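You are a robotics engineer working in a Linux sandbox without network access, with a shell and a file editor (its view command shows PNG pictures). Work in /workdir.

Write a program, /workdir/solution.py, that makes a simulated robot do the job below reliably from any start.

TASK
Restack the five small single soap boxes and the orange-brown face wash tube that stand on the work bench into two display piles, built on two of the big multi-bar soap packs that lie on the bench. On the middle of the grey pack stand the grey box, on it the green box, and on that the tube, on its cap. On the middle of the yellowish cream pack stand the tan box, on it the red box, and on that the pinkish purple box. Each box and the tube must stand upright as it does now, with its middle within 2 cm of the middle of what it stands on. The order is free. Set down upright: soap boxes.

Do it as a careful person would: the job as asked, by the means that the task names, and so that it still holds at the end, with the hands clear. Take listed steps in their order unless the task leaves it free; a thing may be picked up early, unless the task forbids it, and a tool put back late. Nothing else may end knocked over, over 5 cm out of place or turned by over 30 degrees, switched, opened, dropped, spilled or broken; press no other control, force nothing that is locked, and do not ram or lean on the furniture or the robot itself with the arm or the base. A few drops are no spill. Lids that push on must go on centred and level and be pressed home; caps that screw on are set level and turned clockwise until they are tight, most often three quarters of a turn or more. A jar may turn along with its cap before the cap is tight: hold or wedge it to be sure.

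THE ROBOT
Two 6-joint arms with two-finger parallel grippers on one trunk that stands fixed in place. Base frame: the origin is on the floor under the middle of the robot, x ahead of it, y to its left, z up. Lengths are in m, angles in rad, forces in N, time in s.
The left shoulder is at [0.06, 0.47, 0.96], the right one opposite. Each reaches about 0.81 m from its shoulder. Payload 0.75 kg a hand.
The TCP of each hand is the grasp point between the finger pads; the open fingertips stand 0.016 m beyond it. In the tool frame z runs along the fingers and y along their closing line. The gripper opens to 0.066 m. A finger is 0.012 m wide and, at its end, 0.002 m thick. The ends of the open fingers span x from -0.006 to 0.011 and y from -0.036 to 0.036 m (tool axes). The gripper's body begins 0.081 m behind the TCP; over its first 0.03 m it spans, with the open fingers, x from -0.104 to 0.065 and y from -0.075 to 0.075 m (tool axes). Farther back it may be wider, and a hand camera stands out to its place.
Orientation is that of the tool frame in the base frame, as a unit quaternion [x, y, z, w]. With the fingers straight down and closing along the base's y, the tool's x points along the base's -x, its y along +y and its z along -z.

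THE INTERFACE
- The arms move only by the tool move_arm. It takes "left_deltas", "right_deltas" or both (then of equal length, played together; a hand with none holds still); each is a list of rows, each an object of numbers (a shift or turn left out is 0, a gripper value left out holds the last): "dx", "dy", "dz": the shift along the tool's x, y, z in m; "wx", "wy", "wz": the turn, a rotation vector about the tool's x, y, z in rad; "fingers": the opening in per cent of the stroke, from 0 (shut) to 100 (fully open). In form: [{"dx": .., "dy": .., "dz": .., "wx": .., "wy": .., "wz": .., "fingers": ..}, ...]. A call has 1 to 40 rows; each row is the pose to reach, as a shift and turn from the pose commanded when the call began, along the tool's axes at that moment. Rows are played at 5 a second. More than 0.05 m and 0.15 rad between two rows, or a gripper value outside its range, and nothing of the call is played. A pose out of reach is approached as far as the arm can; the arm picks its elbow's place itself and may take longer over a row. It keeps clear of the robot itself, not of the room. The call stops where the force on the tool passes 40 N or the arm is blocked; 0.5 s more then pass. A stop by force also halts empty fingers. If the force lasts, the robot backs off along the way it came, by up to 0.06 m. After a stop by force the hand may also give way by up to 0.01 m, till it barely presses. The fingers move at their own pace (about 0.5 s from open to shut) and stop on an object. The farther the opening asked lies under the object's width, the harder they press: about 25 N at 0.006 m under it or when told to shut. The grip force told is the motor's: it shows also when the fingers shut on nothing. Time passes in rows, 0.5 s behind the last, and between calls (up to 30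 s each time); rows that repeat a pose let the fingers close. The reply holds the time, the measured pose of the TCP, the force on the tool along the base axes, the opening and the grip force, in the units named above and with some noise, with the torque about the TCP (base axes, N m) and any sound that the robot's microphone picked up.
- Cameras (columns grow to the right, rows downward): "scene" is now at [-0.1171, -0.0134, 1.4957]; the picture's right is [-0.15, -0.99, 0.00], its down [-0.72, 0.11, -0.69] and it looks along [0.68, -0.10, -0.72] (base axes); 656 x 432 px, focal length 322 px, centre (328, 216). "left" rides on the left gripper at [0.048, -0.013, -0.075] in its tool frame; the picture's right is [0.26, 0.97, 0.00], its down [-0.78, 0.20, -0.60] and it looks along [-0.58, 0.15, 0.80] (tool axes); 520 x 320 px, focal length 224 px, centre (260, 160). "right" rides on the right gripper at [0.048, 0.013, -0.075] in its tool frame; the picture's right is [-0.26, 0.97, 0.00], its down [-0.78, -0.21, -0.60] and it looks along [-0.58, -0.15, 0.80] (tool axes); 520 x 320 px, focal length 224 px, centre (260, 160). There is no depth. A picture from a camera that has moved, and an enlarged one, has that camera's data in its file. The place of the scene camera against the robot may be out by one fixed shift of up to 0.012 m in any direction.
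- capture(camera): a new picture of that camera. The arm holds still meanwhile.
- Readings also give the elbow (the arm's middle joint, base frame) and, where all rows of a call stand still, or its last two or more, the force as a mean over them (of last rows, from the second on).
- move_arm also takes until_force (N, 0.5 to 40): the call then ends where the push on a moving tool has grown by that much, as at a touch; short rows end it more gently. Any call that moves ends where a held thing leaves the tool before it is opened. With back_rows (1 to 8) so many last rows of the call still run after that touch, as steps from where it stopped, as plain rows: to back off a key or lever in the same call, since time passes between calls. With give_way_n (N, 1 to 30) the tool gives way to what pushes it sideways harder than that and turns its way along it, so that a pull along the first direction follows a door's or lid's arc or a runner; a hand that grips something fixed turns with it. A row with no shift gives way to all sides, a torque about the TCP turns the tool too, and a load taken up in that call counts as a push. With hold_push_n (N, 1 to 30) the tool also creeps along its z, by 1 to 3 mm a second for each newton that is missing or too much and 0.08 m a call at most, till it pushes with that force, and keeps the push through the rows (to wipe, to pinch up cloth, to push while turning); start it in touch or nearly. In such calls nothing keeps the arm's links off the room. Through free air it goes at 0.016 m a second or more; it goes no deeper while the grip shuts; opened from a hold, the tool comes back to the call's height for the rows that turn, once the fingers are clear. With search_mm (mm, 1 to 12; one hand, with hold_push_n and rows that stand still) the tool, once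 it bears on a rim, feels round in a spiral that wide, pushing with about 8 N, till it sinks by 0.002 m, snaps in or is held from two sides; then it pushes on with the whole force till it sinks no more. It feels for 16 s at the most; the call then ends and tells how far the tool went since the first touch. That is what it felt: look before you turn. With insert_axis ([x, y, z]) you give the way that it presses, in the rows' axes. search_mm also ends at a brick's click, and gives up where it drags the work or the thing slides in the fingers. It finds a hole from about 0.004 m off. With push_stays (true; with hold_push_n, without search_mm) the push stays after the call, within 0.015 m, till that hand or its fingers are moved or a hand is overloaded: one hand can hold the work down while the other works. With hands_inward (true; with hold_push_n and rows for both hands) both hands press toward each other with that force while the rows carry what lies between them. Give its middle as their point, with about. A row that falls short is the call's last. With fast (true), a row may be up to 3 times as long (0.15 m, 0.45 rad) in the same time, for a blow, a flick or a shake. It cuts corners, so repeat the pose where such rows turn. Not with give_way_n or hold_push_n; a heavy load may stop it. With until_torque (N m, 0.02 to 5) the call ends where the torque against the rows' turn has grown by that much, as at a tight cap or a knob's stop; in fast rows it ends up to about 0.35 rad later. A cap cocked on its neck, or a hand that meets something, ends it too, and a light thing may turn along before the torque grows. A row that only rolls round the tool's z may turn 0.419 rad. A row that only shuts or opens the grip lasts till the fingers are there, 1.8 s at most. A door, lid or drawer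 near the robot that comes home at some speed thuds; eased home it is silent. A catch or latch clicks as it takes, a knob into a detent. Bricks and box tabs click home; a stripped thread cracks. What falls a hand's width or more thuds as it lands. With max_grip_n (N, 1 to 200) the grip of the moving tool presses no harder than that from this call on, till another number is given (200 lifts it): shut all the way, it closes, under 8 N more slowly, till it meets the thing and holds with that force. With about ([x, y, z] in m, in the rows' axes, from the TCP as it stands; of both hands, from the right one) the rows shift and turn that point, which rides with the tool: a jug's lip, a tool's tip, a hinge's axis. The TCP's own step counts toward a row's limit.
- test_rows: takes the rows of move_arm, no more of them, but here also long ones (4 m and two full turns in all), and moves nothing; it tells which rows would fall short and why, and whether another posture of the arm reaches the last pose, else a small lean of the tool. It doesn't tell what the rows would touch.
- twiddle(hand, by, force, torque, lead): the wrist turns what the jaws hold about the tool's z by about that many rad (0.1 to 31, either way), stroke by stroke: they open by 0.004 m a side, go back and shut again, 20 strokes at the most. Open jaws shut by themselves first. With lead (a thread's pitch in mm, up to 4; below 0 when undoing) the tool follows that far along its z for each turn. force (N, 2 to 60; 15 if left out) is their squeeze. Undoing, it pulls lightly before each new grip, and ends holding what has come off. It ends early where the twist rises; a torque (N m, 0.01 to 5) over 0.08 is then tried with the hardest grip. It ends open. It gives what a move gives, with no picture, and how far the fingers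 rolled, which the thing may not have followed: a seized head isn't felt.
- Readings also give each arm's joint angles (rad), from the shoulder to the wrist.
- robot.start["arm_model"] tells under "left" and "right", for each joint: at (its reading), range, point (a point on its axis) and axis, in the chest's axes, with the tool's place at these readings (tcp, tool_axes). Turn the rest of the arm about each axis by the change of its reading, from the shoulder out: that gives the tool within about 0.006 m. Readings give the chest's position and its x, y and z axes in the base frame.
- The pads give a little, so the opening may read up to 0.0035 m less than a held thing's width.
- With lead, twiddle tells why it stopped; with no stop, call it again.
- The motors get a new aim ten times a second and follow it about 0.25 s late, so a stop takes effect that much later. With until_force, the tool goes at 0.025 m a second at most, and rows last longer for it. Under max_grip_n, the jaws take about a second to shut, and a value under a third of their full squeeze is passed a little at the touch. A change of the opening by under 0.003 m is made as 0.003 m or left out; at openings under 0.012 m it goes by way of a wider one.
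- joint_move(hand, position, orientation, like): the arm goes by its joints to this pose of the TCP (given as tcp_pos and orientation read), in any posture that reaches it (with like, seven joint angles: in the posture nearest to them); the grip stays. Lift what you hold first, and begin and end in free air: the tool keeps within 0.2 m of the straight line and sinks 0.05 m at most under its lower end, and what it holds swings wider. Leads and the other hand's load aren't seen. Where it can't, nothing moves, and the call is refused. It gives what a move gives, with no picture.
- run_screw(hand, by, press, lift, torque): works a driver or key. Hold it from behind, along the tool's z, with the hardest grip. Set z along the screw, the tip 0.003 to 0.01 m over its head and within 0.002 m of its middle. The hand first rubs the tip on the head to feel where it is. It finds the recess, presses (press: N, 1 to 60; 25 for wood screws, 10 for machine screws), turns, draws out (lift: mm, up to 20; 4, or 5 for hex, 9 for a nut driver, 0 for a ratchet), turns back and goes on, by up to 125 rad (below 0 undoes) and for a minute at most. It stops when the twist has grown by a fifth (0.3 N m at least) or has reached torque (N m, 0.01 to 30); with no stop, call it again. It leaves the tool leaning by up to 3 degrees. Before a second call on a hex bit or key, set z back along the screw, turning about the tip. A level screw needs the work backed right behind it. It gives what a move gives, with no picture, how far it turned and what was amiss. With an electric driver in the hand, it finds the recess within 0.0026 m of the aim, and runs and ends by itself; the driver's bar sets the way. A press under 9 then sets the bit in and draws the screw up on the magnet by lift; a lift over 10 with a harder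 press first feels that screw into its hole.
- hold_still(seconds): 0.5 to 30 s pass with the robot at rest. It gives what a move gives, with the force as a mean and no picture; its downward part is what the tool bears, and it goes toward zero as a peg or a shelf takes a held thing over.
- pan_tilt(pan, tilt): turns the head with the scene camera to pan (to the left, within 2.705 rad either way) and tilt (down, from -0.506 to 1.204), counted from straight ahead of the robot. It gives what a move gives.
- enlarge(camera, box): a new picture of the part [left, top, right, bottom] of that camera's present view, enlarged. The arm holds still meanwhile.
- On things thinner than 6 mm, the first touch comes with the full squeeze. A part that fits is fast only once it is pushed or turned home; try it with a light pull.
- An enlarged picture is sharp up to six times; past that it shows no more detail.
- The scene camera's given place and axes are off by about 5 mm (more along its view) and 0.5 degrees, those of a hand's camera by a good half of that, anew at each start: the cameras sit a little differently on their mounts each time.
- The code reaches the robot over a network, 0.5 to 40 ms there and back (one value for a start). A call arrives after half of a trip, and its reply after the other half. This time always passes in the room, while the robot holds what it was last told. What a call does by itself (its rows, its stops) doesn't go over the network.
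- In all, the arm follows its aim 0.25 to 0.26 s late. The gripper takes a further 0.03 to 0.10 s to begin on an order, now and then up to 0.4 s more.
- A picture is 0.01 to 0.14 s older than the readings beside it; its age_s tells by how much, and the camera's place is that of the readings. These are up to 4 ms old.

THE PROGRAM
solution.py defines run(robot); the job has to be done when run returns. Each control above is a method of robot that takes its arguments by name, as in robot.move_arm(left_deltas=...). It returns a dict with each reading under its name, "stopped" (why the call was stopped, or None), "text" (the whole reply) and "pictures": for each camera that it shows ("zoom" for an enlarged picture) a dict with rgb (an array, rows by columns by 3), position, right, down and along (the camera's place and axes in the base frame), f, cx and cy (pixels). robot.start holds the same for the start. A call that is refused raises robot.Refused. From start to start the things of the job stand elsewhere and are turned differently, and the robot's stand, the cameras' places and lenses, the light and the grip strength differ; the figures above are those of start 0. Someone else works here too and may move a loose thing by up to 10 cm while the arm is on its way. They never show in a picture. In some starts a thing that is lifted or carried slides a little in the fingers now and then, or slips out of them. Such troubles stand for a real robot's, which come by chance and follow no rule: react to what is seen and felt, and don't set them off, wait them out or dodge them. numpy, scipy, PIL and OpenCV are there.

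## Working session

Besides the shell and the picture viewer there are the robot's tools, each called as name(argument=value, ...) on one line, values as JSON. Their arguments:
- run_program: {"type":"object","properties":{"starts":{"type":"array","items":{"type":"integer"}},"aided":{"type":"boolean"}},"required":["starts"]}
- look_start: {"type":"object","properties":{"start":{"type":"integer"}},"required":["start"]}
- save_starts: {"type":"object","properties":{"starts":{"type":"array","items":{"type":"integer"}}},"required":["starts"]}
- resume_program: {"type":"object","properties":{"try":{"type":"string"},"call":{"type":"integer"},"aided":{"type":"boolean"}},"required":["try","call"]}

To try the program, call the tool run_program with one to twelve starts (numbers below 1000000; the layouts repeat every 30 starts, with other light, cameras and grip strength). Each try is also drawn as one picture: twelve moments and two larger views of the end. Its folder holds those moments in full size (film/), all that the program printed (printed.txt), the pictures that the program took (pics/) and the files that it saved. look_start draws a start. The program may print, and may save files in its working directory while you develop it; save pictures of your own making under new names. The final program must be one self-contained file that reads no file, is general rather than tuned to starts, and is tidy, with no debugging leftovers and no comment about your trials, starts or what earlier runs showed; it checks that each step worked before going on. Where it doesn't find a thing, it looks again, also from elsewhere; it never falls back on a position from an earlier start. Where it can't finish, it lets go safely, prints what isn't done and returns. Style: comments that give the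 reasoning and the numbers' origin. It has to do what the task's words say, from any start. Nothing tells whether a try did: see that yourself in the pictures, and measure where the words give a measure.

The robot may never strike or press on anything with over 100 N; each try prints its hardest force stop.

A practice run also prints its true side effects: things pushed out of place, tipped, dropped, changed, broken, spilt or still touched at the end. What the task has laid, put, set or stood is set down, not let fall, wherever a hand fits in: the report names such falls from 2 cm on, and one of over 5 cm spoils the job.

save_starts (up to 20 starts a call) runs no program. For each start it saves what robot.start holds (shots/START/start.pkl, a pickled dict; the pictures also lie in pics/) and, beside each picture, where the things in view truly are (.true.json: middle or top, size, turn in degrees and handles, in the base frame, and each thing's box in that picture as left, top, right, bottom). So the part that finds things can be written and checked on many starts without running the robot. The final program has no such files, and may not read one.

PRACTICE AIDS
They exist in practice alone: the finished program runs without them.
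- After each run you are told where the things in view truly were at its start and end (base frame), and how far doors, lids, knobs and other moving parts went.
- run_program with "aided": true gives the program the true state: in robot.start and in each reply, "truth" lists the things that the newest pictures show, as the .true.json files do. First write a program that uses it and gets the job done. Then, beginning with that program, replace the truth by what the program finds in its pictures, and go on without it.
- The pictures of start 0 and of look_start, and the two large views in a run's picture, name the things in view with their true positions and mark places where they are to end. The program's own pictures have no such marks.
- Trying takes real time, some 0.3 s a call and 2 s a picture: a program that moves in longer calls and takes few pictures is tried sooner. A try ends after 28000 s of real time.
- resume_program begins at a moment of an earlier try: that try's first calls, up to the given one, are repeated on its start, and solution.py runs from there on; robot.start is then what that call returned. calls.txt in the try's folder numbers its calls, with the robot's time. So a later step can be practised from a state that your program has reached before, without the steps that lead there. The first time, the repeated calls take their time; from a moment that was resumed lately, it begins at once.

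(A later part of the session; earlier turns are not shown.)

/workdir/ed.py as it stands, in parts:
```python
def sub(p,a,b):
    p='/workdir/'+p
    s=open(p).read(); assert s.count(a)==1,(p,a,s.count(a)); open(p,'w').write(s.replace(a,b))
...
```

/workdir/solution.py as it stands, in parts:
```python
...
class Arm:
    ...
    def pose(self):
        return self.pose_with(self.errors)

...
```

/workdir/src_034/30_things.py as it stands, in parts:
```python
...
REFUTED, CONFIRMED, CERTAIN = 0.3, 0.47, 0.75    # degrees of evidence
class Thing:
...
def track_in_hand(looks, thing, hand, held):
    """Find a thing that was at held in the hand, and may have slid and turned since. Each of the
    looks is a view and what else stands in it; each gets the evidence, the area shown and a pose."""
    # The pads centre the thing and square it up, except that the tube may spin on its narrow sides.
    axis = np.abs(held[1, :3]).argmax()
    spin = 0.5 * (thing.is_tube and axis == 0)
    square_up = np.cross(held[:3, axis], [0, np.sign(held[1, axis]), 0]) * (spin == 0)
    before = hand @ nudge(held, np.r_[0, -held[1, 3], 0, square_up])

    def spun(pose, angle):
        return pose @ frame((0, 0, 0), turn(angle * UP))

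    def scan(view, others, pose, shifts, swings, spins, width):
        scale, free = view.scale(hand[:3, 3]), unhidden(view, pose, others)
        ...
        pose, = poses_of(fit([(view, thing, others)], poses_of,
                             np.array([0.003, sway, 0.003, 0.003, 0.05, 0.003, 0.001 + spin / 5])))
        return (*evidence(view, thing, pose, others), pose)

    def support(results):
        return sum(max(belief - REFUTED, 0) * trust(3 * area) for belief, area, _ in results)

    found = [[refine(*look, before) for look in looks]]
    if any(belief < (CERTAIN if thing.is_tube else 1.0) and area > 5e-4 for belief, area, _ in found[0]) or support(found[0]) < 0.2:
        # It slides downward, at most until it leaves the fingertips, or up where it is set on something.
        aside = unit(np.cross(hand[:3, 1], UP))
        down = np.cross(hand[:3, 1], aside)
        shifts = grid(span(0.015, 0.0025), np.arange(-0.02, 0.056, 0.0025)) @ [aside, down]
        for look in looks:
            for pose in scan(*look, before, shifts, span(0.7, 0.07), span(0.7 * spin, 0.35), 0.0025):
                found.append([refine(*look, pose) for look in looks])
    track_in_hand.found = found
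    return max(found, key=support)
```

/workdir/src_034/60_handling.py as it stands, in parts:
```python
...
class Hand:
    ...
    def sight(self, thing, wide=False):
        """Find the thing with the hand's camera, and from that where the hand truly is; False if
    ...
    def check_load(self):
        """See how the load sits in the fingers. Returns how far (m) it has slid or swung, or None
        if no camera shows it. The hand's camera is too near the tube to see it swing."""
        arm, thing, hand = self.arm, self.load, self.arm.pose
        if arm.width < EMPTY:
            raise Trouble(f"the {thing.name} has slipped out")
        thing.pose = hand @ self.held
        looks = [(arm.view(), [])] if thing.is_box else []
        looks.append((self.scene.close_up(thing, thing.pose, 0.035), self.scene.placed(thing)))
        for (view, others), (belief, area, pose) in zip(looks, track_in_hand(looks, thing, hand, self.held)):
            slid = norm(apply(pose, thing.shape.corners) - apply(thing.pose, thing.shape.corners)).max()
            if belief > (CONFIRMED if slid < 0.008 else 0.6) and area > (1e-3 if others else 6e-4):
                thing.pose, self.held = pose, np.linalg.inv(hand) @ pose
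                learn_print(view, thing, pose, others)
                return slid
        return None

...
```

```bash
cd /workdir && cat src/35_scene.py
```

```text
# ---------------------------------------------------------------- the bench as the head sees it

HEAD_TILT = 0.8                         # centres the reachable part of the bench
CELL = 0.01
MAP_X, MAP_Y = np.arange(0.1, 1.0, CELL), np.arange(-0.95, 0.95, CELL)
CELLS = grid(MAP_X, MAP_Y, BENCH_Z + np.arange(30) * CELL).reshape(len(MAP_X), len(MAP_Y), -1, 3)
MID_BENCH = np.array([0.47, 0.0, BENCH_Z])
FOUND = 0.78    # score for outline, colours and print: true finds reach 0.8 to 1.8, look-alikes 0.5 to 0.75


class Scene:
    """Where the job's things are, what else is on the bench, and the pictures that tell."""

    def __init__(self, robot, arms):
        self.robot, self.arms = robot, arms
        self.things = job_things()
        self.correction = np.eye(4)     # of the scene camera's given pose
        self.white = self.plain = self.on_bench = None
        self.filled = self.clutter = self.was_bare = None
        self.walls = BENCH_Y

    def placed(self, but=None):
        return [(thing, thing.pose) for thing in self.things.values()
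                if thing.pose is not None and thing is not but]

    def obstacles(self, but=None):
        """As placed, but a thing that is not found may still be where it was last."""
        return self.placed(but) + [(thing, thing.last) for thing in self.missing()
                                   if thing.last is not None and thing is not but]

    def missing(self):
        return [thing for thing in self.things.values() if thing.pose is None]

    def view(self, picture):
        view = View(picture, self.correction, self.white)
        for arm in self.arms:
            arm.mask_in(view)
        return view

    def aim_head(self):
        self.robot.pan_tilt(pan=0.0, tilt=HEAD_TILT)
        self.robot.hold_still(seconds=0.5)
        self.plain = self.view(self.robot.capture(camera="scene")["pictures"]["scene"])

    def enlarged(self, middle, width):
        size = np.array([width, width * self.plain.size[1] / self.plain.size[0]])
        corner = np.round(np.clip(middle - size / 2, 0, self.plain.size - size))
        box = np.r_[corner, corner + np.round(size)]
        return self.robot.enlarge(camera="scene", box=[int(side) for side in box])["pictures"]["zoom"]

    def close_up(self, thing, pose, margin=0.02):
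        """The thing and margin around it, enlarged by up to six times."""
        pixels = self.plain.project(apply(pose, thing.shape.corners))
        size = np.ptp(pixels, axis=0) + 2 * margin * self.plain.scale(pose[:3, 3])
        width = max(110, int(size[0]), int(size[1] * self.plain.size[0] / self.plain.size[1]))
        return self.view(self.enlarged((pixels.min(0) + pixels.max(0)) / 2, width))

    def overview(self):
        """A strip across the whole bench, joined from three enlargements."""
        row = self.plain.project(MID_BENCH + 0.02 * UP)[1]
        tiles = [self.enlarged(np.array([column, row]), 287) for column in (143.5, 325.5, 507.5)]
        lefts = [int(round(tiles[0]["cx"] - tile["cx"])) for tile in tiles]
        height, width = tiles[0]["rgb"].shape[:2]
        strip = np.zeros((height, lefts[-1] + width, 3), np.uint8)
        for left, tile in zip(lefts, tiles):
            strip[:, left:left + width] = tile["rgb"]
        view = self.view(dict(tiles[0], rgb=strip))
        self.white = view.white
        return view

    def map_bench(self, view):
        """The bench's outline is the hull of the bare patches that reach into the work area."""
        pixels = view.project(CELLS[:, :, 0])
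        bare = sample(view.bare(view.scale(MID_BENCH)), pixels) * view.holds(pixels)
        patches = cv2.morphologyEx(bare, cv2.MORPH_OPEN, square(3))
        _, labels = cv2.connectedComponents(patches, connectivity=4)
        middle = labels[np.ix_((MAP_X > 0.45) & (MAP_X < 0.7), np.abs(MAP_Y) < 0.55)]
        large = [label for label in np.unique(middle[middle > 0]) if (middle == label).sum() > 40]
        if not large:
            raise Trouble("the bench is not in sight")
        cells = np.argwhere(np.isin(labels, large))
        self.walls = MAP_Y[cells[:, 1].min()], MAP_Y[cells[:, 1].max()]
        cells = np.r_[cells, np.c_[np.full(len(cells), len(MAP_X) - 1), cells[:, 1]]]   # it goes on behind
        hull = cv2.convexHull(cells[:, ::-1].astype(np.int32))
        self.on_bench = cv2.fillConvexPoly(np.zeros_like(bare), hull, 1)

    def map_clutter(self, view):
        """Mark the cells that other things may fill: columns up from the bench, as far as the line
        of sight keeps meeting something that is neither bare bench nor of the job. The job's
        things may hide the foot of a low one (10 cm); taller things would show beside them."""
        scale = view.scale(MID_BENCH)
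        bare, ours = view.bare(scale), np.zeros(view.size[::-1], np.uint8)
        room = cv2.erode(self.on_bench, square(7)) > 0
        for thing, pose in self.placed():
            cv2.fillConvexPoly(ours, silhouette(view, thing, pose), 1)
            room &= distance_to(thing, pose, CELLS[:, :, 2]) > 0.025
        ours = cv2.dilate(ours, square(0.024 * scale))      # with their shadows
        # Marks under 12 mm wide are scratches and stains.
        other = cv2.morphologyEx((1 - bare) * (1 - ours), cv2.MORPH_OPEN, square(0.012 * scale))
        pixels = view.project(CELLS)
        met, hidden = sample(other, pixels) > 0, sample(ours, pixels) > 0
        met &= np.logical_and.accumulate(met | hidden, axis=2) & room[..., None]
        met[..., 10:] &= met[..., :1]
        filled = np.logical_or.accumulate(met[..., ::-1], axis=2)[..., ::-1]
        # What was seen empty stays so, unless something has been put there or has gone astray.
        if self.filled is not None and not self.missing():
            come = cv2.morphologyEx((met[..., 0] & self.was_bare).astype(np.uint8), cv2.MORPH_OPEN, square(2))
            filled &= self.filled | (cv2.dilate(come, square(3)) > 0)[..., None]
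        self.was_bare = sample(bare, pixels[:, :, 0]) > 0
        self.set_clutter(filled)

    def carve(self, view, scale):
        """A hand's camera looks from the side, and shows many of those cells to be empty."""
        cells = CELLS[self.filled]
        pixels = view.project(cells)
        empty = sample(cv2.erode(view.bare(scale), square(0.008 * scale)), pixels) * view.holds(pixels) > 0
        filled = self.filled.copy()
        filled[self.filled] = ~empty | (norm(cells - view.eye) > 0.4)
        self.set_clutter(np.logical_and.accumulate(filled, axis=2))

    def set_clutter(self, filled):
        """Keep the distance to the nearest filled cell, for each cell of the room over the bench."""
        self.filled = filled
        empty = np.pad(~filled, ((0, 0), (0, 0), (0, 20)), constant_values=True)
        self.clutter = (distance_transform_edt(empty) - 1) * CELL

    def look_up(self, table, points):
        """The entries of a table over MAP_X, MAP_Y (and the heights) at these points."""
        cells = np.round((points - [MAP_X[0], MAP_Y[0], BENCH_Z]) / CELL).astype(int)[..., :table.ndim]
        return table[tuple(np.moveaxis(np.clip(cells, 0, np.array(table.shape) - 1), -1, 0))]

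    def bench_places(self):
        places = grid(np.arange(*BENCH_X, 0.007), np.arange(*BENCH_Y, 0.007), [BENCH_Z])
        return places[self.look_up(self.on_bench, places) > 0]

    def haunts(self, thing, view, closer):
        """Pictures, ways to rest and places in which to seek a thing: on the bench and on what
        stands near its last place, upright first and then knocked over."""
        places = self.bench_places()
        levels = [(view, places[view.holds(view.project(places))])]
        for other, where in self.placed(thing):
            near = thing.last is None or norm((where - thing.last)[:2, 3]) < 0.2
            if near and not (other.is_tube or thing.is_pack):
                top = where[:3, 3] + rest_height(other, -where[:3, :3]) * UP
                levels.append((closer(thing, frame(top + thing.size[2] / 2 * UP), 0.05),
                               top + grid(span(0.05, 0.005), span(0.05, 0.005), [0])))
        return [(view, lie, places) for lie in thing.lies for view, places in levels]

    def find(self, thing, haunts, closer):
        """Seek the thing and check the likeliest places in the views that closer gives.
        Sets its pose, or None; returns the view that showed it."""
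        known, found = self.placed(thing), [(FOUND, None, None)]
        for view, rest, places in haunts:
            results = search(view, thing, rest, places, known)
            for score, pose in results[:2]:
                if score > max(results[0][0] - 0.15, FOUND / 2):
                    view = closer(thing, pose)
                    found.append((*recognise(view, thing, pose, known), view))
            if max(result[0] for result in found) > 1.1:        # beyond doubt
                break
        _, thing.pose, view = max(found, key=lambda result: result[0])
        return view

    def find_again(self, thing, view, closer):
        """Seek a thing that has gone astray. It may have turned, so its print is learnt anew."""
        view = self.find(thing, self.haunts(thing, view, closer), closer)
        if view is None:
            return
        thing.sharpness[:] = 0
        if thing.is_box:
            # A box that was only shifted is still upright; of one that fell, its label has to tell.
            if tilt(thing.pose) > 3:
                thing.turn_over()
            last = thing.pose if thing.last is None else thing.last
            if max(tilt(last), tilt(thing.pose)) > 0.3 or last[2, 3] - thing.position[2] > 0.02:
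                thing.way_up_known = False
        self.study(view, thing)

    def study(self, view, thing):
        """Learn from a view of the thing which way up it is, if that is in doubt, and its print."""
        others = self.placed(thing)
        if not thing.way_up_known:
            lead = way_up(view, thing, others)
            thing.way_up_known = abs(lead) > 0.06
            if lead < -0.06:
                thing.turn_over()
        learn_print(view, thing, thing.pose, others)

    def calibrate(self, views):
        """The camera's height and level are given some 10 mm and 0.5 degrees off, which would
        skew the piles. The boxes' known size and upright stand show both errors."""
        things = [thing for thing, _ in self.placed() if thing.is_box]
        eye = self.plain.eye

        def moved(values):      # the bench as seen from the given pose of the camera
            return nudge(np.eye(4), np.r_[0, 0, values[:3], 0], eye)

        def stands(values):
            return [nudge(thing.pose, slide(step)) for thing, step in zip(things, values[3:].reshape(-1, 3))]

        values = fit([(views[thing.name], thing, self.placed(thing)) for thing in things],
                     lambda values: [moved(values) @ pose for pose in stands(values)],
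                     np.r_[0.008, 0.004, 0.004, np.tile([0.03, 0.03, 0.1], len(things))],
                     reaches=(0.002, 0.0012, 0.001, 0.001))
        change = np.linalg.inv(moved(values))
        self.correction = change @ self.correction
        for view in [self.plain, *views.values()]:
            view.pose = change @ view.pose
        for thing, pose in self.placed():
            middle = apply(change, thing.position[None])[0]
            ray = middle - self.plain.eye
            thing.pose = frame(middle + ray * (pose[2, 3] - middle[2]) / ray[2], pose[:3, :3])
        return change

    def first_survey(self):
        """Find everything standing upright, true the camera, and learn the things' print."""
        overview = self.overview()
        self.map_bench(overview)
        haunts = [(overview, np.eye(3), self.bench_places())]
        views = {name: self.find(thing, haunts, self.close_up) for name, thing in self.things.items()}
        views = {name: view for name, view in views.items() if self.things[name].pose is not None}
        overview.pose = self.calibrate(views) @ overview.pose
        for name, view in views.items():
            thing = self.things[name]
            thing.pose = settle_on_level(view, thing, thing.pose, self.placed(thing))
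            learn_print(view, thing, thing.pose, self.placed(thing))
        self.map_bench(overview)
        self.map_clutter(overview)

    def still_there(self, thing):
        """The evidence of a close-up that the thing is where it was; its pose is refined then.
        A thing that is hidden gets the benefit of the doubt."""
        view = self.close_up(thing, thing.pose)
        belief, area, pose = verify(view, thing, self.placed(thing))
        if belief > CONFIRMED and area > 1.5e-3:
            thing.pose = pose
            self.study(view, thing)
        return belief if area > 6e-4 else CONFIRMED

    def check_near(self, point, reach, but=None):
        """Make sure that nothing that stood within reach of the point has been moved meanwhile.
        After two false alarms over a thing, it is the arm's shadow rather than the thing."""
        for thing, pose in self.placed(but):
            near = norm((pose[:3, 3] - point)[:2]) < reach
            if near and thing.alarms < 2 and self.still_there(thing) < REFUTED:
                thing.alarms += 1
                raise Trouble(f"the {thing.name} is no longer where it was")

    def refresh(self, but=None):
        """Check on every thing, and seek anew those that are not where they were, from below up."""
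        for thing, _ in self.placed(but):
            if self.still_there(thing) < CONFIRMED:
                thing.lose()
        overview = self.overview()
        for thing in sorted(self.missing(), key=lambda thing: 0 if thing.last is None else thing.last[2, 3]):
            self.find_again(thing, overview, self.close_up)
        if but is None:     # else an arm is over the bench
            self.map_clutter(overview)
```

```bash
cd /workdir && cat debug.py; cat odd.sh tt.sh; sed -n 1,60p src/10_geometry.py
```

```text
# ======== practice-only instrumentation ========
import pickle as _pk, time as _tm, traceback as _tb
_run = run
cv2.setNumThreads(1)
_TRUE={'dusty rose soap pack':'grey pack','dusty lemon soap pack':'cream pack','menthol soap box':'grey box','aloe soap box':'green box','clay face wash tube':'tube','shea soap box':'tan box','tulsi soap box':'red box','honey soap box':'purple box'}
np.set_printoptions(suppress=True, linewidth=200, precision=1)
class _Rec:
    def __init__(s, robot):
        s.r, s.start, s.Refused, s.log, s.truth, s.t, s.n, s.npic = robot, robot.start, robot.Refused, [], {}, 0, 0, 0
    def __getattr__(s, k):
        def f(**kw):
            r = getattr(s.r, k)(**kw); s.n += 1; s.t = r.get('t', s.t)
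            if r.get('pictures'): s.npic += 1
            for t in r.get('truth', []) or []:
                if t['name'] in _TRUE and r.get('pictures'):
                    n = _TRUE[t['name']]; old = s.truth.get(n); s.truth[n] = t
                    if old and n not in _G.get('busy', ()) and np.abs(np.subtract(old['centre'], t['centre'])).max() > 0.0025:
                        _p('!! truth: %s moved %s -> %s yaw %s->%s tilt %s' % (n, old['centre'], t['centre'], old['yaw'], t['yaw'], t['tilt']))
            d = {a: v for a, v in r.items() if a not in ('text',)}
            if d.get('pictures'):
                d['pictures'] = {c: dict(p, rgb=cv2.imencode('.jpg', np.ascontiguousarray(p['rgb']), [1, 95])[1]) for c, p in d['pictures'].items()}
            s.log.append((k, kw, d))
            if r.get('stopped'): _p('!! stopped', r['stopped'])
            return r
        return f
_G = {}
_OUT = []
def _p(*a):
    line = ' '.join(map(str, ('%3d %5.1f' % (_G['R'].n, _G['R'].t),) + a)); _OUT.append(line)
    open('trace.txt', 'w').write('\n'.join(_OUT) + '\n')
_print = print
def print(*a):
    _p('SAYS', *a); _print(*a)
def _f(d): return '[%.1f %.1f %.1f|%.1f %.1f %.1f]' % (*(d[:3] * 1e3), *np.degrees(d[3:]))
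def _tr(th):
    t = _G['R'].truth.get(th.name)
    if t is None or th.pose is None: return ''
    return 'err %s tilt %s/%.1f' % ((th.position - t['centre']) * 1e3 - _G.get('off', 0), t['tilt'], np.degrees(tilt(th.pose)))
def _wrap(cls, name, before, after):
    o = getattr(cls, name) if isinstance(cls, type) else cls[name]
    def f(*a, **k):
        b = before(*a, **k) if before else None
        try: r = o(*a, **k)
        except Trouble as e:
            _p('TROUBLE in', name, e, _G.get('ag')); raise
        if after: after(b, r, *a, **k)
        return r
    if isinstance(cls, type): setattr(cls, name, f)
    else: cls[name] = f
def _ev(b, r, view, thing, *a):
    _G.update(ag='b%.2f a%.0f' % (r[0], r[1] * 1e4)); _G.setdefault('all', {})[thing.name] = '%s%.2f/%.0f' % (thing.name[:4] + thing.name[-1], r[0], r[1] * 1e4)
_wrap(globals(), 'evidence', None, _ev)
def _surveyed(b, r, s):
    T = _G['R'].truth; E = [(t.position - T[n]['centre']) * 1e3 for n, t in s.things.items() if n in T and t.pose is not None]
    if E: _G['off'] = np.mean(E, 0) * [1, 1, 0]
    _p('survey', {n: None if t.pose is None else np.round(t.position[:2], 3).tolist() for n, t in s.things.items()}, _G.get('off'))
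_wrap(Scene, 'first_survey', None, _surveyed)
_wrap(Scene, 'still_there', None, lambda b, r, s, th: (r < 0.6 or 'v' in _FLAGS) and _p('  still', th.name, _G['ag'], 'r%.2f' % r, _tr(th)))
_wrap(Hand, 'sight', lambda s, *a, **k: (_G.update(all={}), s.arm.pose)[1], lambda b, r, s, th, *a, **k: _p('  sight' if r else '  MISS', th.name, _f(difference(b, s.arm.pose)), *_G['all'].values(), *(('dq', np.degrees(s.arm.errors[:6]), s.arm.errors[6:] * 1e3) if k.get('wide') else ())))
_wrap(Hand, 'check_load', lambda s: (_G.update(ag=''), s.held)[1], lambda b, r, s, *a, **k: _p('  load', _f(difference(b, s.held, np.zeros(3))), _G['ag'], 'w%.1f' % (s.arm.width * 1e3), _tr(s.load)))
_wrap(Hand, 'watch_load', lambda s, *a: s.arm.pose @ s.held, lambda b, r, s, *a: _p('  watch', _f(difference(b, s.load.pose)), _G['ag'], _tr(s.load), s.load.position * 1e3))
_wrap(Hand, 'pick', lambda s, th, g, o: (_G.update(busy=[th.name]), _p('PICK', s.arm.side, th.name, 'lean %.0f' % np.degrees(np.arccos(-(th.pose @ g)[2, 2])), 'head %.0f' % np.degrees(np.arctan2(-(th.pose @ g)[0, 1], (th.pose @ g)[1, 1])), g[:3, 3] * 1e3, o)), None)
_wrap(Hand, 'put', lambda s, st, *a: _p('PUT', st[:3, 3] * 1e3), None)
_wrap(Hand, 'let_go', lambda s: _p('  letgo', _f(difference(s.load.pose, s.arm.pose @ s.held))), lambda b, r, s: (_G['R'].truth.pop(_G['busy'][0], None) if _G.get('busy') else 0, _G.update(busy=[])))
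_wrap(Job, 'next_move', None, lambda b, r, s, th, su: _p('plan', th.name, '->', r.thing.name, '%.1f' % r.cost, len(r.stands[0])))
_wrap(globals(), 'recognise', None, lambda b, r, *a: _G.setdefault('sc', []).append(r[0]))
_wrap(Scene, 'find_again', lambda *a: _G.update(sc=[0]), lambda b, r, s, th, *a: _p('  find', th.name, '%.2f' % max(_G['sc']), 'known' if th.way_up_known else 'UNKNOWN', _tr(th), _G['R'].truth.get(th.name, {}).get('centre'), _G['R'].truth.get(th.name, {}).get('tilt')))
_wrap(Arm, 'follow', None, lambda b, r, s, poses, learn=True: 'm' in _FLAGS and _p('    move', len(poses), 'miss', _f(difference(poses[-1], s.pose)), 'sag', s.sag * 1e3, 'play', s.play * 1e3, '' if learn else 'CONTACT'))
_CASES = []
def _case(name):
    def before(view, thing, *a):
        a = [[(o.name, w) for o, w in x] if isinstance(x, list) else x for x in a]
        _CASES.append((name, _G['R'].n, view.pose.copy(), view.white, np.packbits(view.clear > 0), thing.name, thing.print.astype(np.float16), thing.sharpness.astype(np.float16), a))
    _wrap(globals(), name, before, None)
_EV = []
def _keep(b, r, view, thing, pose, others):
    if thing.is_box and thing.pose is not None and r[0] < 0.62 and r[1] > 4e-3 and view.focal > 600 and len(_EV) < 12:
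        _EV.append((_G['R'].n, r, view.pose.copy(), view.white, np.packbits(view.clear > 0), thing.name, thing.print.copy(), thing.sharpness.copy(), pose, thing.pose, [(o.name, w) for o, w in others]))
        _pk.dump(_EV, open('ev.pkl', 'wb'))
def _meddle(job, steps):
    if 'w' not in _FLAGS: return
    rng = _G.setdefault('rng', np.random.default_rng(int(abs(job.scene.things['tube'].position[0]) * 1e7)))
    if _G.get('just') or _G.get('count', 0) >= 5: _G['just'] = False; return
    pool = [t for _, a, b in steps for t in (a, b) if t.pose is not None and on_bench(t) and not job.resting_on(t)]
    packs = [t for t in pool if t.is_pack]
    if packs and rng.random() < 0.6: pool = packs
    for th in pool if not packs or len(pool) > 2 else pool:
      for _ in range(60):
        a = rng.uniform(0, 6.3); P = nudge(th.pose, np.r_[rng.uniform(0.02, 0.1) * np.array([np.cos(a), np.sin(a), 0]), 0, 0, rng.uniform(-0.3, 0.3)])
        pts = apply(P, th.spots)
        if P[0, 3] < 0.3 or P[0, 3] > 0.62 or job.scene.look_up(job.scene.clutter, pts).min() < 0.01 or min(distance_to(o, w, pts).min() for o, w in job.scene.placed(th)) < 0.02: continue
        _p('MEDDLE', th.name, _f(difference(th.pose, P))); th.pose = P; _G['just'] = True; _G['count'] = _G.get('count', 0) + 1; break
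      if _G.get('just') and rng.random() < 0.5: break
_wrap(Job, 'fetch', _meddle, None)
_tih0 = track_in_hand
def _tih(looks, thing, hand, held):
    t = _G['R'].truth.get(thing.name); c = None if t is None else t['centre'] + _G.get('off', 0) / 1e3; n = _G['R'].n
    _CASES.append((n, [(n - len(looks) + 1 + i, v.pose.copy(), v.white, np.packbits(v.clear > 0), [(o.name, w) for o, w in os]) for i, (v, os) in enumerate(looks)], thing.name, thing.print.astype(np.float16), thing.sharpness.astype(np.float16), hand, held, c, _G.get('episode', 0)))
    t0 = _tm.process_time(); r = _tih0(looks, thing, hand, held); _G['took'] = _tm.process_time() - t0
    _G['cams'] = ['b%.2f a%.0f e%s' % (be, ar * 1e4, None if c is None else np.round((p[:3, 3] - c) * 1e3)) for be, ar, p in r]
    _G['ag'] = 'b%.2f a%.0f' % (r[0][0], r[0][1] * 1e4); _G['bad'] = c is not None and any(be > 0.47 and ar > 6e-4 and norm(p[:3, 3] - c) > 0.007 for be, ar, p in r)
    return r
track_in_hand = _tih
_check = Hand.check_load
def _sliding(s):
    _G['cams'] = []
    if _G.pop('skip', False): _p('  (check skipped)'); return 0.0
    r = _check(s)
    if r is None or r > 0.008 or _G['bad']: _p('    CAMS', 'BAD' * _G['bad'], 'NONE' if r is None else '%.0f' % (r * 1e3), *_G['cams'], '%.1fs' % _G['took'])
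    if _G.pop('fresh', False) and 's' in _FLAGS and tilt(s.load.pose) < 0.2:
        rng = _G.setdefault('rng', np.random.default_rng(int(abs(s.scene.things['tube'].position[0]) * 1e7)))
        if rng.random() < ((0.9 if s.load.name[:3] in ('red', 'pur') else 0.5) if not _G.get('slidlast') else 0.3):
            top = 0.032 - (s.arm.pose[2, 3] - s.load.position[2]) if s.load.is_box else 0.033
            by = rng.uniform(0.35, 1.0) * top; _G['skip'] = rng.random() < 0.5; _G['slidlast'] = True
            s.arm.grip(min(STROKE, s.arm.width + 0.012)); s.arm.straight(shifted(s.arm.pose, by * UP)); s.arm.grip(0.0); _p('SLIDE %.0f' % (by * 1e3))
        else: _G['slidlast'] = False
    return r
Hand.check_load = _sliding
_wrap(Hand, 'close_in', None, lambda *a: _G.update(fresh=True, episode=_G.get('episode', 0) + 1))
_step = Job.step
def _dropping(job):
    try: return _dropping_(job)
    except Trouble: raise
    except Exception: _p('BUG', _tb.format_exc()); _print(_tb.format_exc()); raise
def _dropping_(job):
    if 'd' in _FLAGS and job.scene.filled is None:
        job.begin()
        for h in job.hands: h.true_up(); h.withdraw()
        rng = np.random.default_rng(int(abs(job.scene.things['tube'].position[0]) * 1e6))
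        for name in (('tube',) if 't' in _FLAGS else _DROPS):
          try:
            th = job.scene.things[name]; st = job.bench_stands(th); st = st[0], st[1] + 10 * np.abs(np.abs(st[0][:, 1, 3]) - 0.35)
            plan = job.plan(th, st, job.hands); h = plan.hand; _G['R'].truth.pop(name, None)
            if h is None: continue
            h.look_at(th, heading_of(th.pose @ plan.grasp)); h.pick(th, plan.grasp, plan.opening); h.carry(plan.stand)
            best = None
            for yaw in rng.permutation(12) * np.pi / 6:
              for spin in np.array([[1.0, 0, 0], [-1.0, 0, 0]] + [[0, 1, 0], [0, -1, 0]] * th.is_tube) * (0.75 if th.is_box else 0.5):
                stand = nudge(plan.stand, np.r_[0, 0, 0, 0, 0, yaw]); P = nudge(stand, np.r_[0, 0, 0, stand[:3, :3] @ spin]); P[2, 3] = BENCH_Z + rest_height(th, P[:3, :3]) + 0.012
                goal = P @ np.linalg.inv(h.held); st, pts, rad = h.arm.body(np.array([goal, shifted(goal, 0.04 * UP), goal @ frame((0, 0, -BACK))]), STROKE)
                if best is None and st.max() < 0.8 and h.planner.gaps(pts, rad, job.scene.placed(th))[0].min() > 0.006 and h.planner.route(h.arm.pose, shifted(goal, 0.04 * UP), th, h.held) is not None: best = goal
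            if best is None: h.put(plan.stand)
            else:
                h.arm.follow(h.route(shifted(best, 0.04 * UP))); h.arm.straight(best); h.arm.grip(STROKE); h.load = None
                h.arm.straight(h.arm.pose @ frame((0, 0, -0.09))); job.scene.robot.hold_still(seconds=1.0)
            _G.update(busy=[]); _p('DROPPED', name); th.pose = shifted(plan.stand, 0 * UP)
            h.withdraw(); job.scene.refresh()
          except Trouble as e: _p('drop trouble', e); h.withdraw(); job.scene.refresh()
    return _step(job)
Job.step = _dropping
_DROPS = ('tan box', 'grey box', 'tube')
def run(robot):
    R = _G['R'] = _Rec(robot); t0 = _tm.time()
    try: _run(R)
    except Exception: print(_tb.format_exc())
    _p('real %.0f s, cpu %.0f s, pictures %d, mem %d' % (_tm.time() - t0, _tm.process_time(), R.npic, __import__('resource').getrusage(0).ru_maxrss / 1024))
    if _G['R'].truth: _p('END', {n: (t['centre'], t['tilt']) for n, t in R.truth.items()})
    _pk.dump(_CASES, open('cases.pkl', 'wb'))
    _pk.dump((R.log, {k: v for k, v in robot.start.items() if k != 'pictures'}), open('log.pkl', 'wb'))
#!/bin/bash
# odd.sh RUNPREFIX : the unusual lines of each run
for d in /workdir/runs/$1_*; do r=$(basename $d); echo == $r; W=130 /workdir/tt.sh $r | grep -v " plan \|PUT\|still .* b\(0.[5-9]\|1\)\|PICK\|SAYS Both\|real" | awk '/truth/{k=$5$6; if(k==p){next}; p=k} {print}' | head -${N:-14}; grep "  load" $d/trace.txt | awk '{o=$0; gsub(/[\[\]|]/," "); if (($4^2+$5^2+$6^2)>25 || $7^2+$8^2+$9^2>25) print o}' | cut -c1-120; grep "  sight" $d/trace.txt | grep -v dq | awk '{o=$0; sub(/.*\[/,""); gsub(/[\[\]|]/," "); if (($1^2+$2^2+$3^2)>25) print o}' | cut -c1-120; done
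#!/bin/bash
# tt.sh RUN [from] [to] : short trace
awk -v a=${2:-0} -v b=${3:-99999} '$1>=a && $1<=b' /workdir/runs/$1/trace.txt | grep -v "TROUBLE in \(follow\|pick\|put\|check_load\)" | sed 's/ dq .*//; s/(the readings.*//; s/stopped in row//' | cut -c1-${W:-150} | if [ -z "$2" ]; then grep -v "  load\|  watch\|  sight\|letgo\|END\|survey\|a0 err"; else cat; fi
"""Restack five soap boxes and a face wash tube into two piles on two soap packs.

Seeing    The things' sizes and colours are known. The head's camera finds each by its colours,
          fits its outline in an enlarged picture and learns its print, by which any camera
          then tracks it. Whatever else is on the bench is mapped as clutter.
Moving    The arms' readings are some degrees off and their joints stick. Each hand's camera
          measures the first against the things, and the commands make up for the second.
Planning  Each move gets the arm, grasp and way that leave the most room. A thing that can't
          go straight to its pile is first stood on the bench and taken anew.
Checking  The head looks over all things before each move, and at their neighbours before
          each touch; a load is checked all along its way. After any trouble the hands draw
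          back, and the job goes on from what the cameras then show.

Lengths are in m and angles in rad. A pose is a 4 x 4 matrix in the base frame; a step is a
shift and a rotation vector. A box's x runs along it, its y across it and its z to its top.
"""
from collections import Counter, namedtuple
from contextlib import suppress

import cv2
import numpy as np
from scipy.ndimage import distance_transform_edt, map_coordinates
from scipy.optimize import least_squares
from scipy.spatial.transform import Rotation


class Trouble(Exception):
    """A step did not work out; the job takes a fresh look and plans again."""


class Awkward(Trouble):
    """A load sits in the fingers so that it can't be set down where it should."""


# ---------------------------------------------------------------- geometry

UP = np.array([0.0, 0.0, 1.0])
BENCH_Z = 0.85                          # height of the bench top
BENCH_X, BENCH_Y = (0.20, 0.76), (-0.70, 0.70)   # where the arms can reach it


def turn(vector):
    """Rotation matrix (or a stack of them) of a rotation vector."""
    return Rotation.from_rotvec(vector).as_matrix()


def turn_vector(matrix):
    return Rotation.from_matrix(matrix).as_rotvec()


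def frame(position, axes=np.eye(3)):
    pose = np.eye(4)
    pose[:3, :3], pose[:3, 3] = axes, position
    return pose


def apply(pose, points):
    """Points carried by a pose, or by each pose of a stack."""
    return points @ np.swapaxes(pose[..., :3, :3], -1, -2) + pose[..., None, :3, 3]
```

```bash
cd /workdir && python - <<'P'
from ed import *
sub('src/30_things.py','''    """Find a thing that was at held in the hand, and may have slid and turned since. Each of the
    looks is a view and what else stands in it; each gets the evidence, the area shown and a pose."""
''','''    """Find a thing that was at held in the hand, and may have slid and turned since. Each of the
    looks is a view and what else stands in it; each gets the evidence, the area shown and a pose.
    They judge each place together: a camera that sees only a patch of a repeating print
    can't tell a slide by a whole period from none."""
''')
sub('src/30_things.py','''    if any(belief < (CERTAIN if thing.is_tube else 1.0) and area > 5e-4 for belief, area, _ in found[0]) or support(found[0]) < 0.2:
''','''    sure = CERTAIN if thing.is_tube else 1.0        # print that is off by a period gets near to this
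    if support(found[0]) < 0.2 or any(belief < sure and area > 5e-4 for belief, area, _ in found[0]):
''')
sub('src/30_things.py','''    track_in_hand.found = found
''','')
sub('src/60_handling.py','''            if belief > (CONFIRMED if slid < 0.008 else 0.6) and area > (1e-3 if others else 6e-4):
''','''            # A large slide needs more proof; the head, from afar, needs more of the thing in sight.
            if belief > (CONFIRMED if slid < 0.008 else 0.6) and area > (1e-3 if others else 6e-4):
''')
P
./build.sh final && python unused.py; awk 'length>110' solution.py | head; W=150 ./tt.sh 034_176 | tail -30; ls runs/034_176 runs/034_176/film
```

```text
2049 linesawk: fatal: cannot open file `/workdir/runs/034_176/trace.txt' for reading: No such file or directory
ls: cannot access 'runs/034_176': No such file or directory
ls: cannot access 'runs/034_176/film': No such file or directory
```

```bash
cd /workdir && ls runs | tail -12; cat mm.py
```

```text
031_start173
032_start170
032_start171
033_start141
033_start171
033_start174
033_start175
034_start174
034_start176
034_start177
034_start178
034_start179
import cv2,glob,numpy as np,sys
names=[]
for n in sys.argv[2:]:
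    names+=glob.glob('runs/%s/pics/%03d_*.png'%(sys.argv[1],int(n)))
ims=[]
for f in names:
    im=cv2.resize(cv2.imread(f),(420,268)); cv2.putText(im,f.split('/')[-1],(4,16),0,0.5,(0,255,255),1); ims.append(im)
while len(ims)%3: ims.append(0*ims[0])
cv2.imwrite('m.png',np.vstack([np.hstack(ims[i:i+3]) for i in range(0,len(ims),3)]))
```

```bash
cd /workdir && W=150 ./tt.sh 034_start176 | tail -30; ls runs/034_start176 runs/034_start176/film; ls runs/034_start176/pics | tail -30 | tr '\n' ' '
```

```text
265 289.2 !! truth: purple box moved [0.519, -0.224, 1.119] -> [0.508, -0.125, 1.114] yaw 59.0->48.0 tilt 1
269 289.2 PUT [ 517.1 -124.2 1065.5]
272 292.0 !! truth: purple box moved [0.508, -0.125, 1.114] -> [0.511, -0.127, 1.086] yaw 48.0->48.0 tilt 0
276 293.9 !! truth: purple box moved [0.511, -0.127, 1.086] -> [0.512, -0.128, 1.072] yaw 48.0->47.0 tilt 0
289 307.1 !! truth: purple box moved [0.512, -0.128, 1.072] -> [0.511, -0.125, 1.066] yaw 47.0->48.0 tilt 0
299 307.1 plan grey box -> grey box inf 48
299 307.1 TROUBLE in fetch nothing that is left can be found and reached b1.27 a90
299 307.1 SAYS Trouble: nothing that is left can be found and reached.
310 307.1 plan grey box -> grey box inf 48
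310 307.1 TROUBLE in fetch nothing that is left can be found and reached b1.27 a90
310 307.1 SAYS Trouble: nothing that is left can be found and reached.
321 307.1 plan grey box -> grey box inf 48
321 307.1 TROUBLE in fetch nothing that is left can be found and reached b1.27 a90
321 307.1 SAYS Trouble: nothing that is left can be found and reached.
332 307.1 plan grey box -> grey box inf 48
332 307.1 TROUBLE in fetch nothing that is left can be found and reached b1.28 a90
332 307.1 SAYS Trouble: nothing that is left can be found and reached.
343 307.1 plan grey box -> grey box inf 48
343 307.1 TROUBLE in fetch nothing that is left can be found and reached b1.27 a90
343 307.1 SAYS Trouble: nothing that is left can be found and reached.
354 307.1 plan grey box -> grey box inf 48
354 307.1 TROUBLE in fetch nothing that is left can be found and reached b1.27 a90
354 307.1 SAYS Trouble: nothing that is left can be found and reached.
365 307.1 plan grey box -> grey box inf 48
365 307.1 TROUBLE in fetch nothing that is left can be found and reached b1.28 a90
365 307.1 SAYS Trouble: nothing that is left can be found and reached.
365 307.1 SAYS Not done: the grey box is not seen to stand on the grey pack.
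365 307.1 SAYS Not done: the green box is not seen to stand on the grey box.
365 307.1 SAYS Not done: the tube is not seen to stand on the green box.
365 307.1 real 523 s, cpu 131 s, pictures 256, mem 629
runs/034_start176:
calls.txt
cases.pkl
film
film.png
log.pkl
pics
printed.txt
solution.py
trace.txt

runs/034_start176/film:
00_0s.png
01_17s.png
02_36s.png
03_57s.png
04_75s.png
05_99s.png
06_128s.png
07_167s.png
08_195s.png
09_242s.png
10_286s.png
11_346s.png
388_zoom.json 388_zoom.png 389_zoom.json 389_zoom.png 390_zoom.json 390_zoom.png 391_zoom.json 391_zoom.png 392_zoom.json 392_zoom.png 393_zoom.json 393_zoom.png 394_zoom.json 394_zoom.png 395_zoom.json 395_zoom.png 396_zoom.json 396_zoom.png 397_zoom.json 397_zoom.png 398_zoom.json 398_zoom.png 399_zoom.json 399_zoom.png 400_zoom.json 400_zoom.png 401_zoom.json 401_zoom.png 402_zoom.json 402_zoom.png 
```

View /workdir/runs/034_start176/film/11_346s.png

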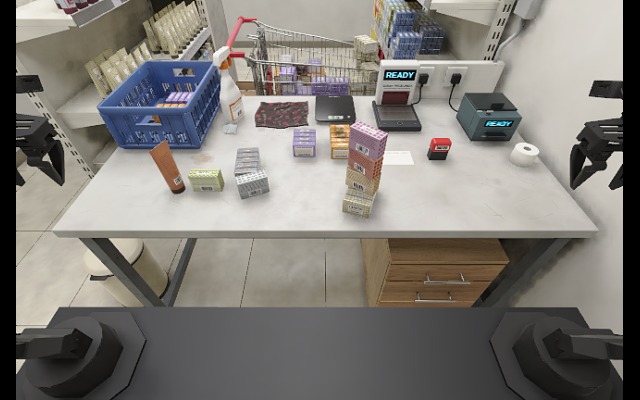

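```bash
cd /workdir && sed -n 60,179p src/10_geometry.py
```

```text
def nudge(pose, step, about=None):
    """The pose shifted by step[:3] and turned by step[3:], both in base axes."""
    step = np.asarray(step, float)
    about = pose[:3, 3] if about is None else about
    spin = turn(step[..., 3:])
    out = np.broadcast_to(pose, step.shape[:-1] + (4, 4)).copy()
    out[..., :3, :3] = spin @ pose[:3, :3]
    out[..., :3, 3] = about + spin @ (pose[:3, 3] - about) + step[..., :3]
    return out


def shifted(pose, shift):
    return frame(pose[:3, 3] + shift, pose[:3, :3])


def difference(start, end, about=None):
    """The step that nudges start onto end."""
    about = start[:3, 3] if about is None else about
    spin = end[:3, :3] @ start[:3, :3].T
    return np.r_[end[:3, 3] - about - spin @ (start[:3, 3] - about), turn_vector(spin)]


def tilt(pose):
    """The angle by which the pose's z is off the vertical."""
    return np.arccos(np.clip(pose[2, 2], -1, 1))


def norm(vectors):
    return np.linalg.norm(vectors, axis=-1)


def unit(vectors):
    return vectors / np.maximum(norm(vectors), 1e-12)[..., None]


def bearing(vector):
    """The angle of a vector from the base's x, seen from above."""
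    return np.arctan2(vector[1], vector[0])


def grid(*axes):
    """Every combination of the values, one to a row."""
    return np.stack(np.meshgrid(*axes, indexing="ij"), -1).reshape(-1, len(axes))


def span(reach, step):
    """Values from -reach to reach, a step apart."""
    count = int(round(reach / step))
    return np.arange(-count, count + 1) * step


class Shape:
    """A solid lofted through level rings of corners, with its middle at the origin.
    The ring numbered seam shows as an edge although the surface is smooth there."""

    def __init__(self, rings, seam=None):
        rings = np.asarray(rings, float)
        levels, n = rings.shape[:2]
        self.corners = rings.reshape(-1, 3)
        self.half = np.abs(self.corners).max(0)
        faces = [[i * n + j, i * n + (j + 1) % n, (i + 1) * n + (j + 1) % n, (i + 1) * n + j]
                 for i in range(levels - 1) for j in range(n)]
        faces += [list(range(n))[::-1], list(range((levels - 1) * n, levels * n))]
        self.faces = [self.corners[face] for face in faces]
        self.middles = np.array([face.mean(0) for face in self.faces])
        self.normals = unit(np.array([np.cross(face, np.roll(face, -1, 0)).sum(0)
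                                      for face in self.faces]))
        beside = {}
        for index, face in enumerate(faces):
            for a, b in zip(face, np.roll(face, -1)):
                beside.setdefault((min(a, b), max(a, b)), []).append(index)
        self.ends, self.beside = np.array(list(beside)), np.array(list(beside.values()))
        cosines = np.prod(self.normals[self.beside], axis=1).sum(1)
        self.sharp = (cosines < 0.5) | (self.ends // n == seam).all(1)

    def edges(self, pose, eye, step):
        """Points along the edges seen from eye, their directions, and which are outline."""
        eye = (eye - pose[:3, 3]) @ pose[:3, :3]
        first, second = (((eye - self.middles) * self.normals).sum(1) > 0)[self.beside].T
        seen = np.flatnonzero((first != second) | (first & second & self.sharp))
        a, b = np.moveaxis(self.corners[self.ends[seen]], 1, 0)
        counts = np.maximum(1, np.round(norm(b - a) / step)).astype(int)
        edge = np.repeat(np.arange(len(seen)), counts)
        share = np.concatenate([(np.arange(count) + 0.5) / count for count in counts])
        return a[edge] + share[:, None] * (b - a)[edge], unit(b - a)[edge], (first != second)[seen][edge]

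    def surface(self, step):
        """Points about a step apart on the four-sided faces, and their normals."""
        points, normals = [], []
        for face, normal in zip(self.faces, self.normals):
            if len(face) == 4:
                counts = [max(1, int(round(norm(face[k] - face[0]) / step))) for k in (1, 3)]
                s, t = grid(*[(np.arange(c) + 0.5) / c for c in counts]).T[..., None]
                points.append((1 - t) * ((1 - s) * face[0] + s * face[1])
                              + t * ((1 - s) * face[3] + s * face[2]))
                normals.append(np.tile(normal, (len(s), 1)))
        return np.concatenate(points), np.concatenate(normals)


def cuboid(*size):
    corners = [(1, 1), (-1, 1), (-1, -1), (1, -1)]
    return Shape(np.array([[(x, y, z) for x, y in corners] for z in (-1, 1)]) * size / 2)


# The tube's elliptic sections as fitted to its outline: height over the foot of the cap,
# half the width along the crimp (its x) and half the thickness across it (its y).
CAP = 0.018         # the cap's height
TUBE_SECTIONS = np.array([(0.0, 0.0212, 0.0212), (CAP, 0.0218, 0.0218), (0.05, 0.0237, 0.0207),
                          (0.08, 0.0258, 0.017), (0.11, 0.028, 0.0115), (0.14, 0.0302, 0.0062),
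                          (0.17, 0.0322, 0.001)])


def tube_shape():
    angles = np.arange(24) * np.pi / 12
    return Shape([np.c_[a * np.cos(angles), b * np.sin(angles), np.full(24, z - 0.085)]
                  for z, a, b in TUBE_SECTIONS], seam=1)
```

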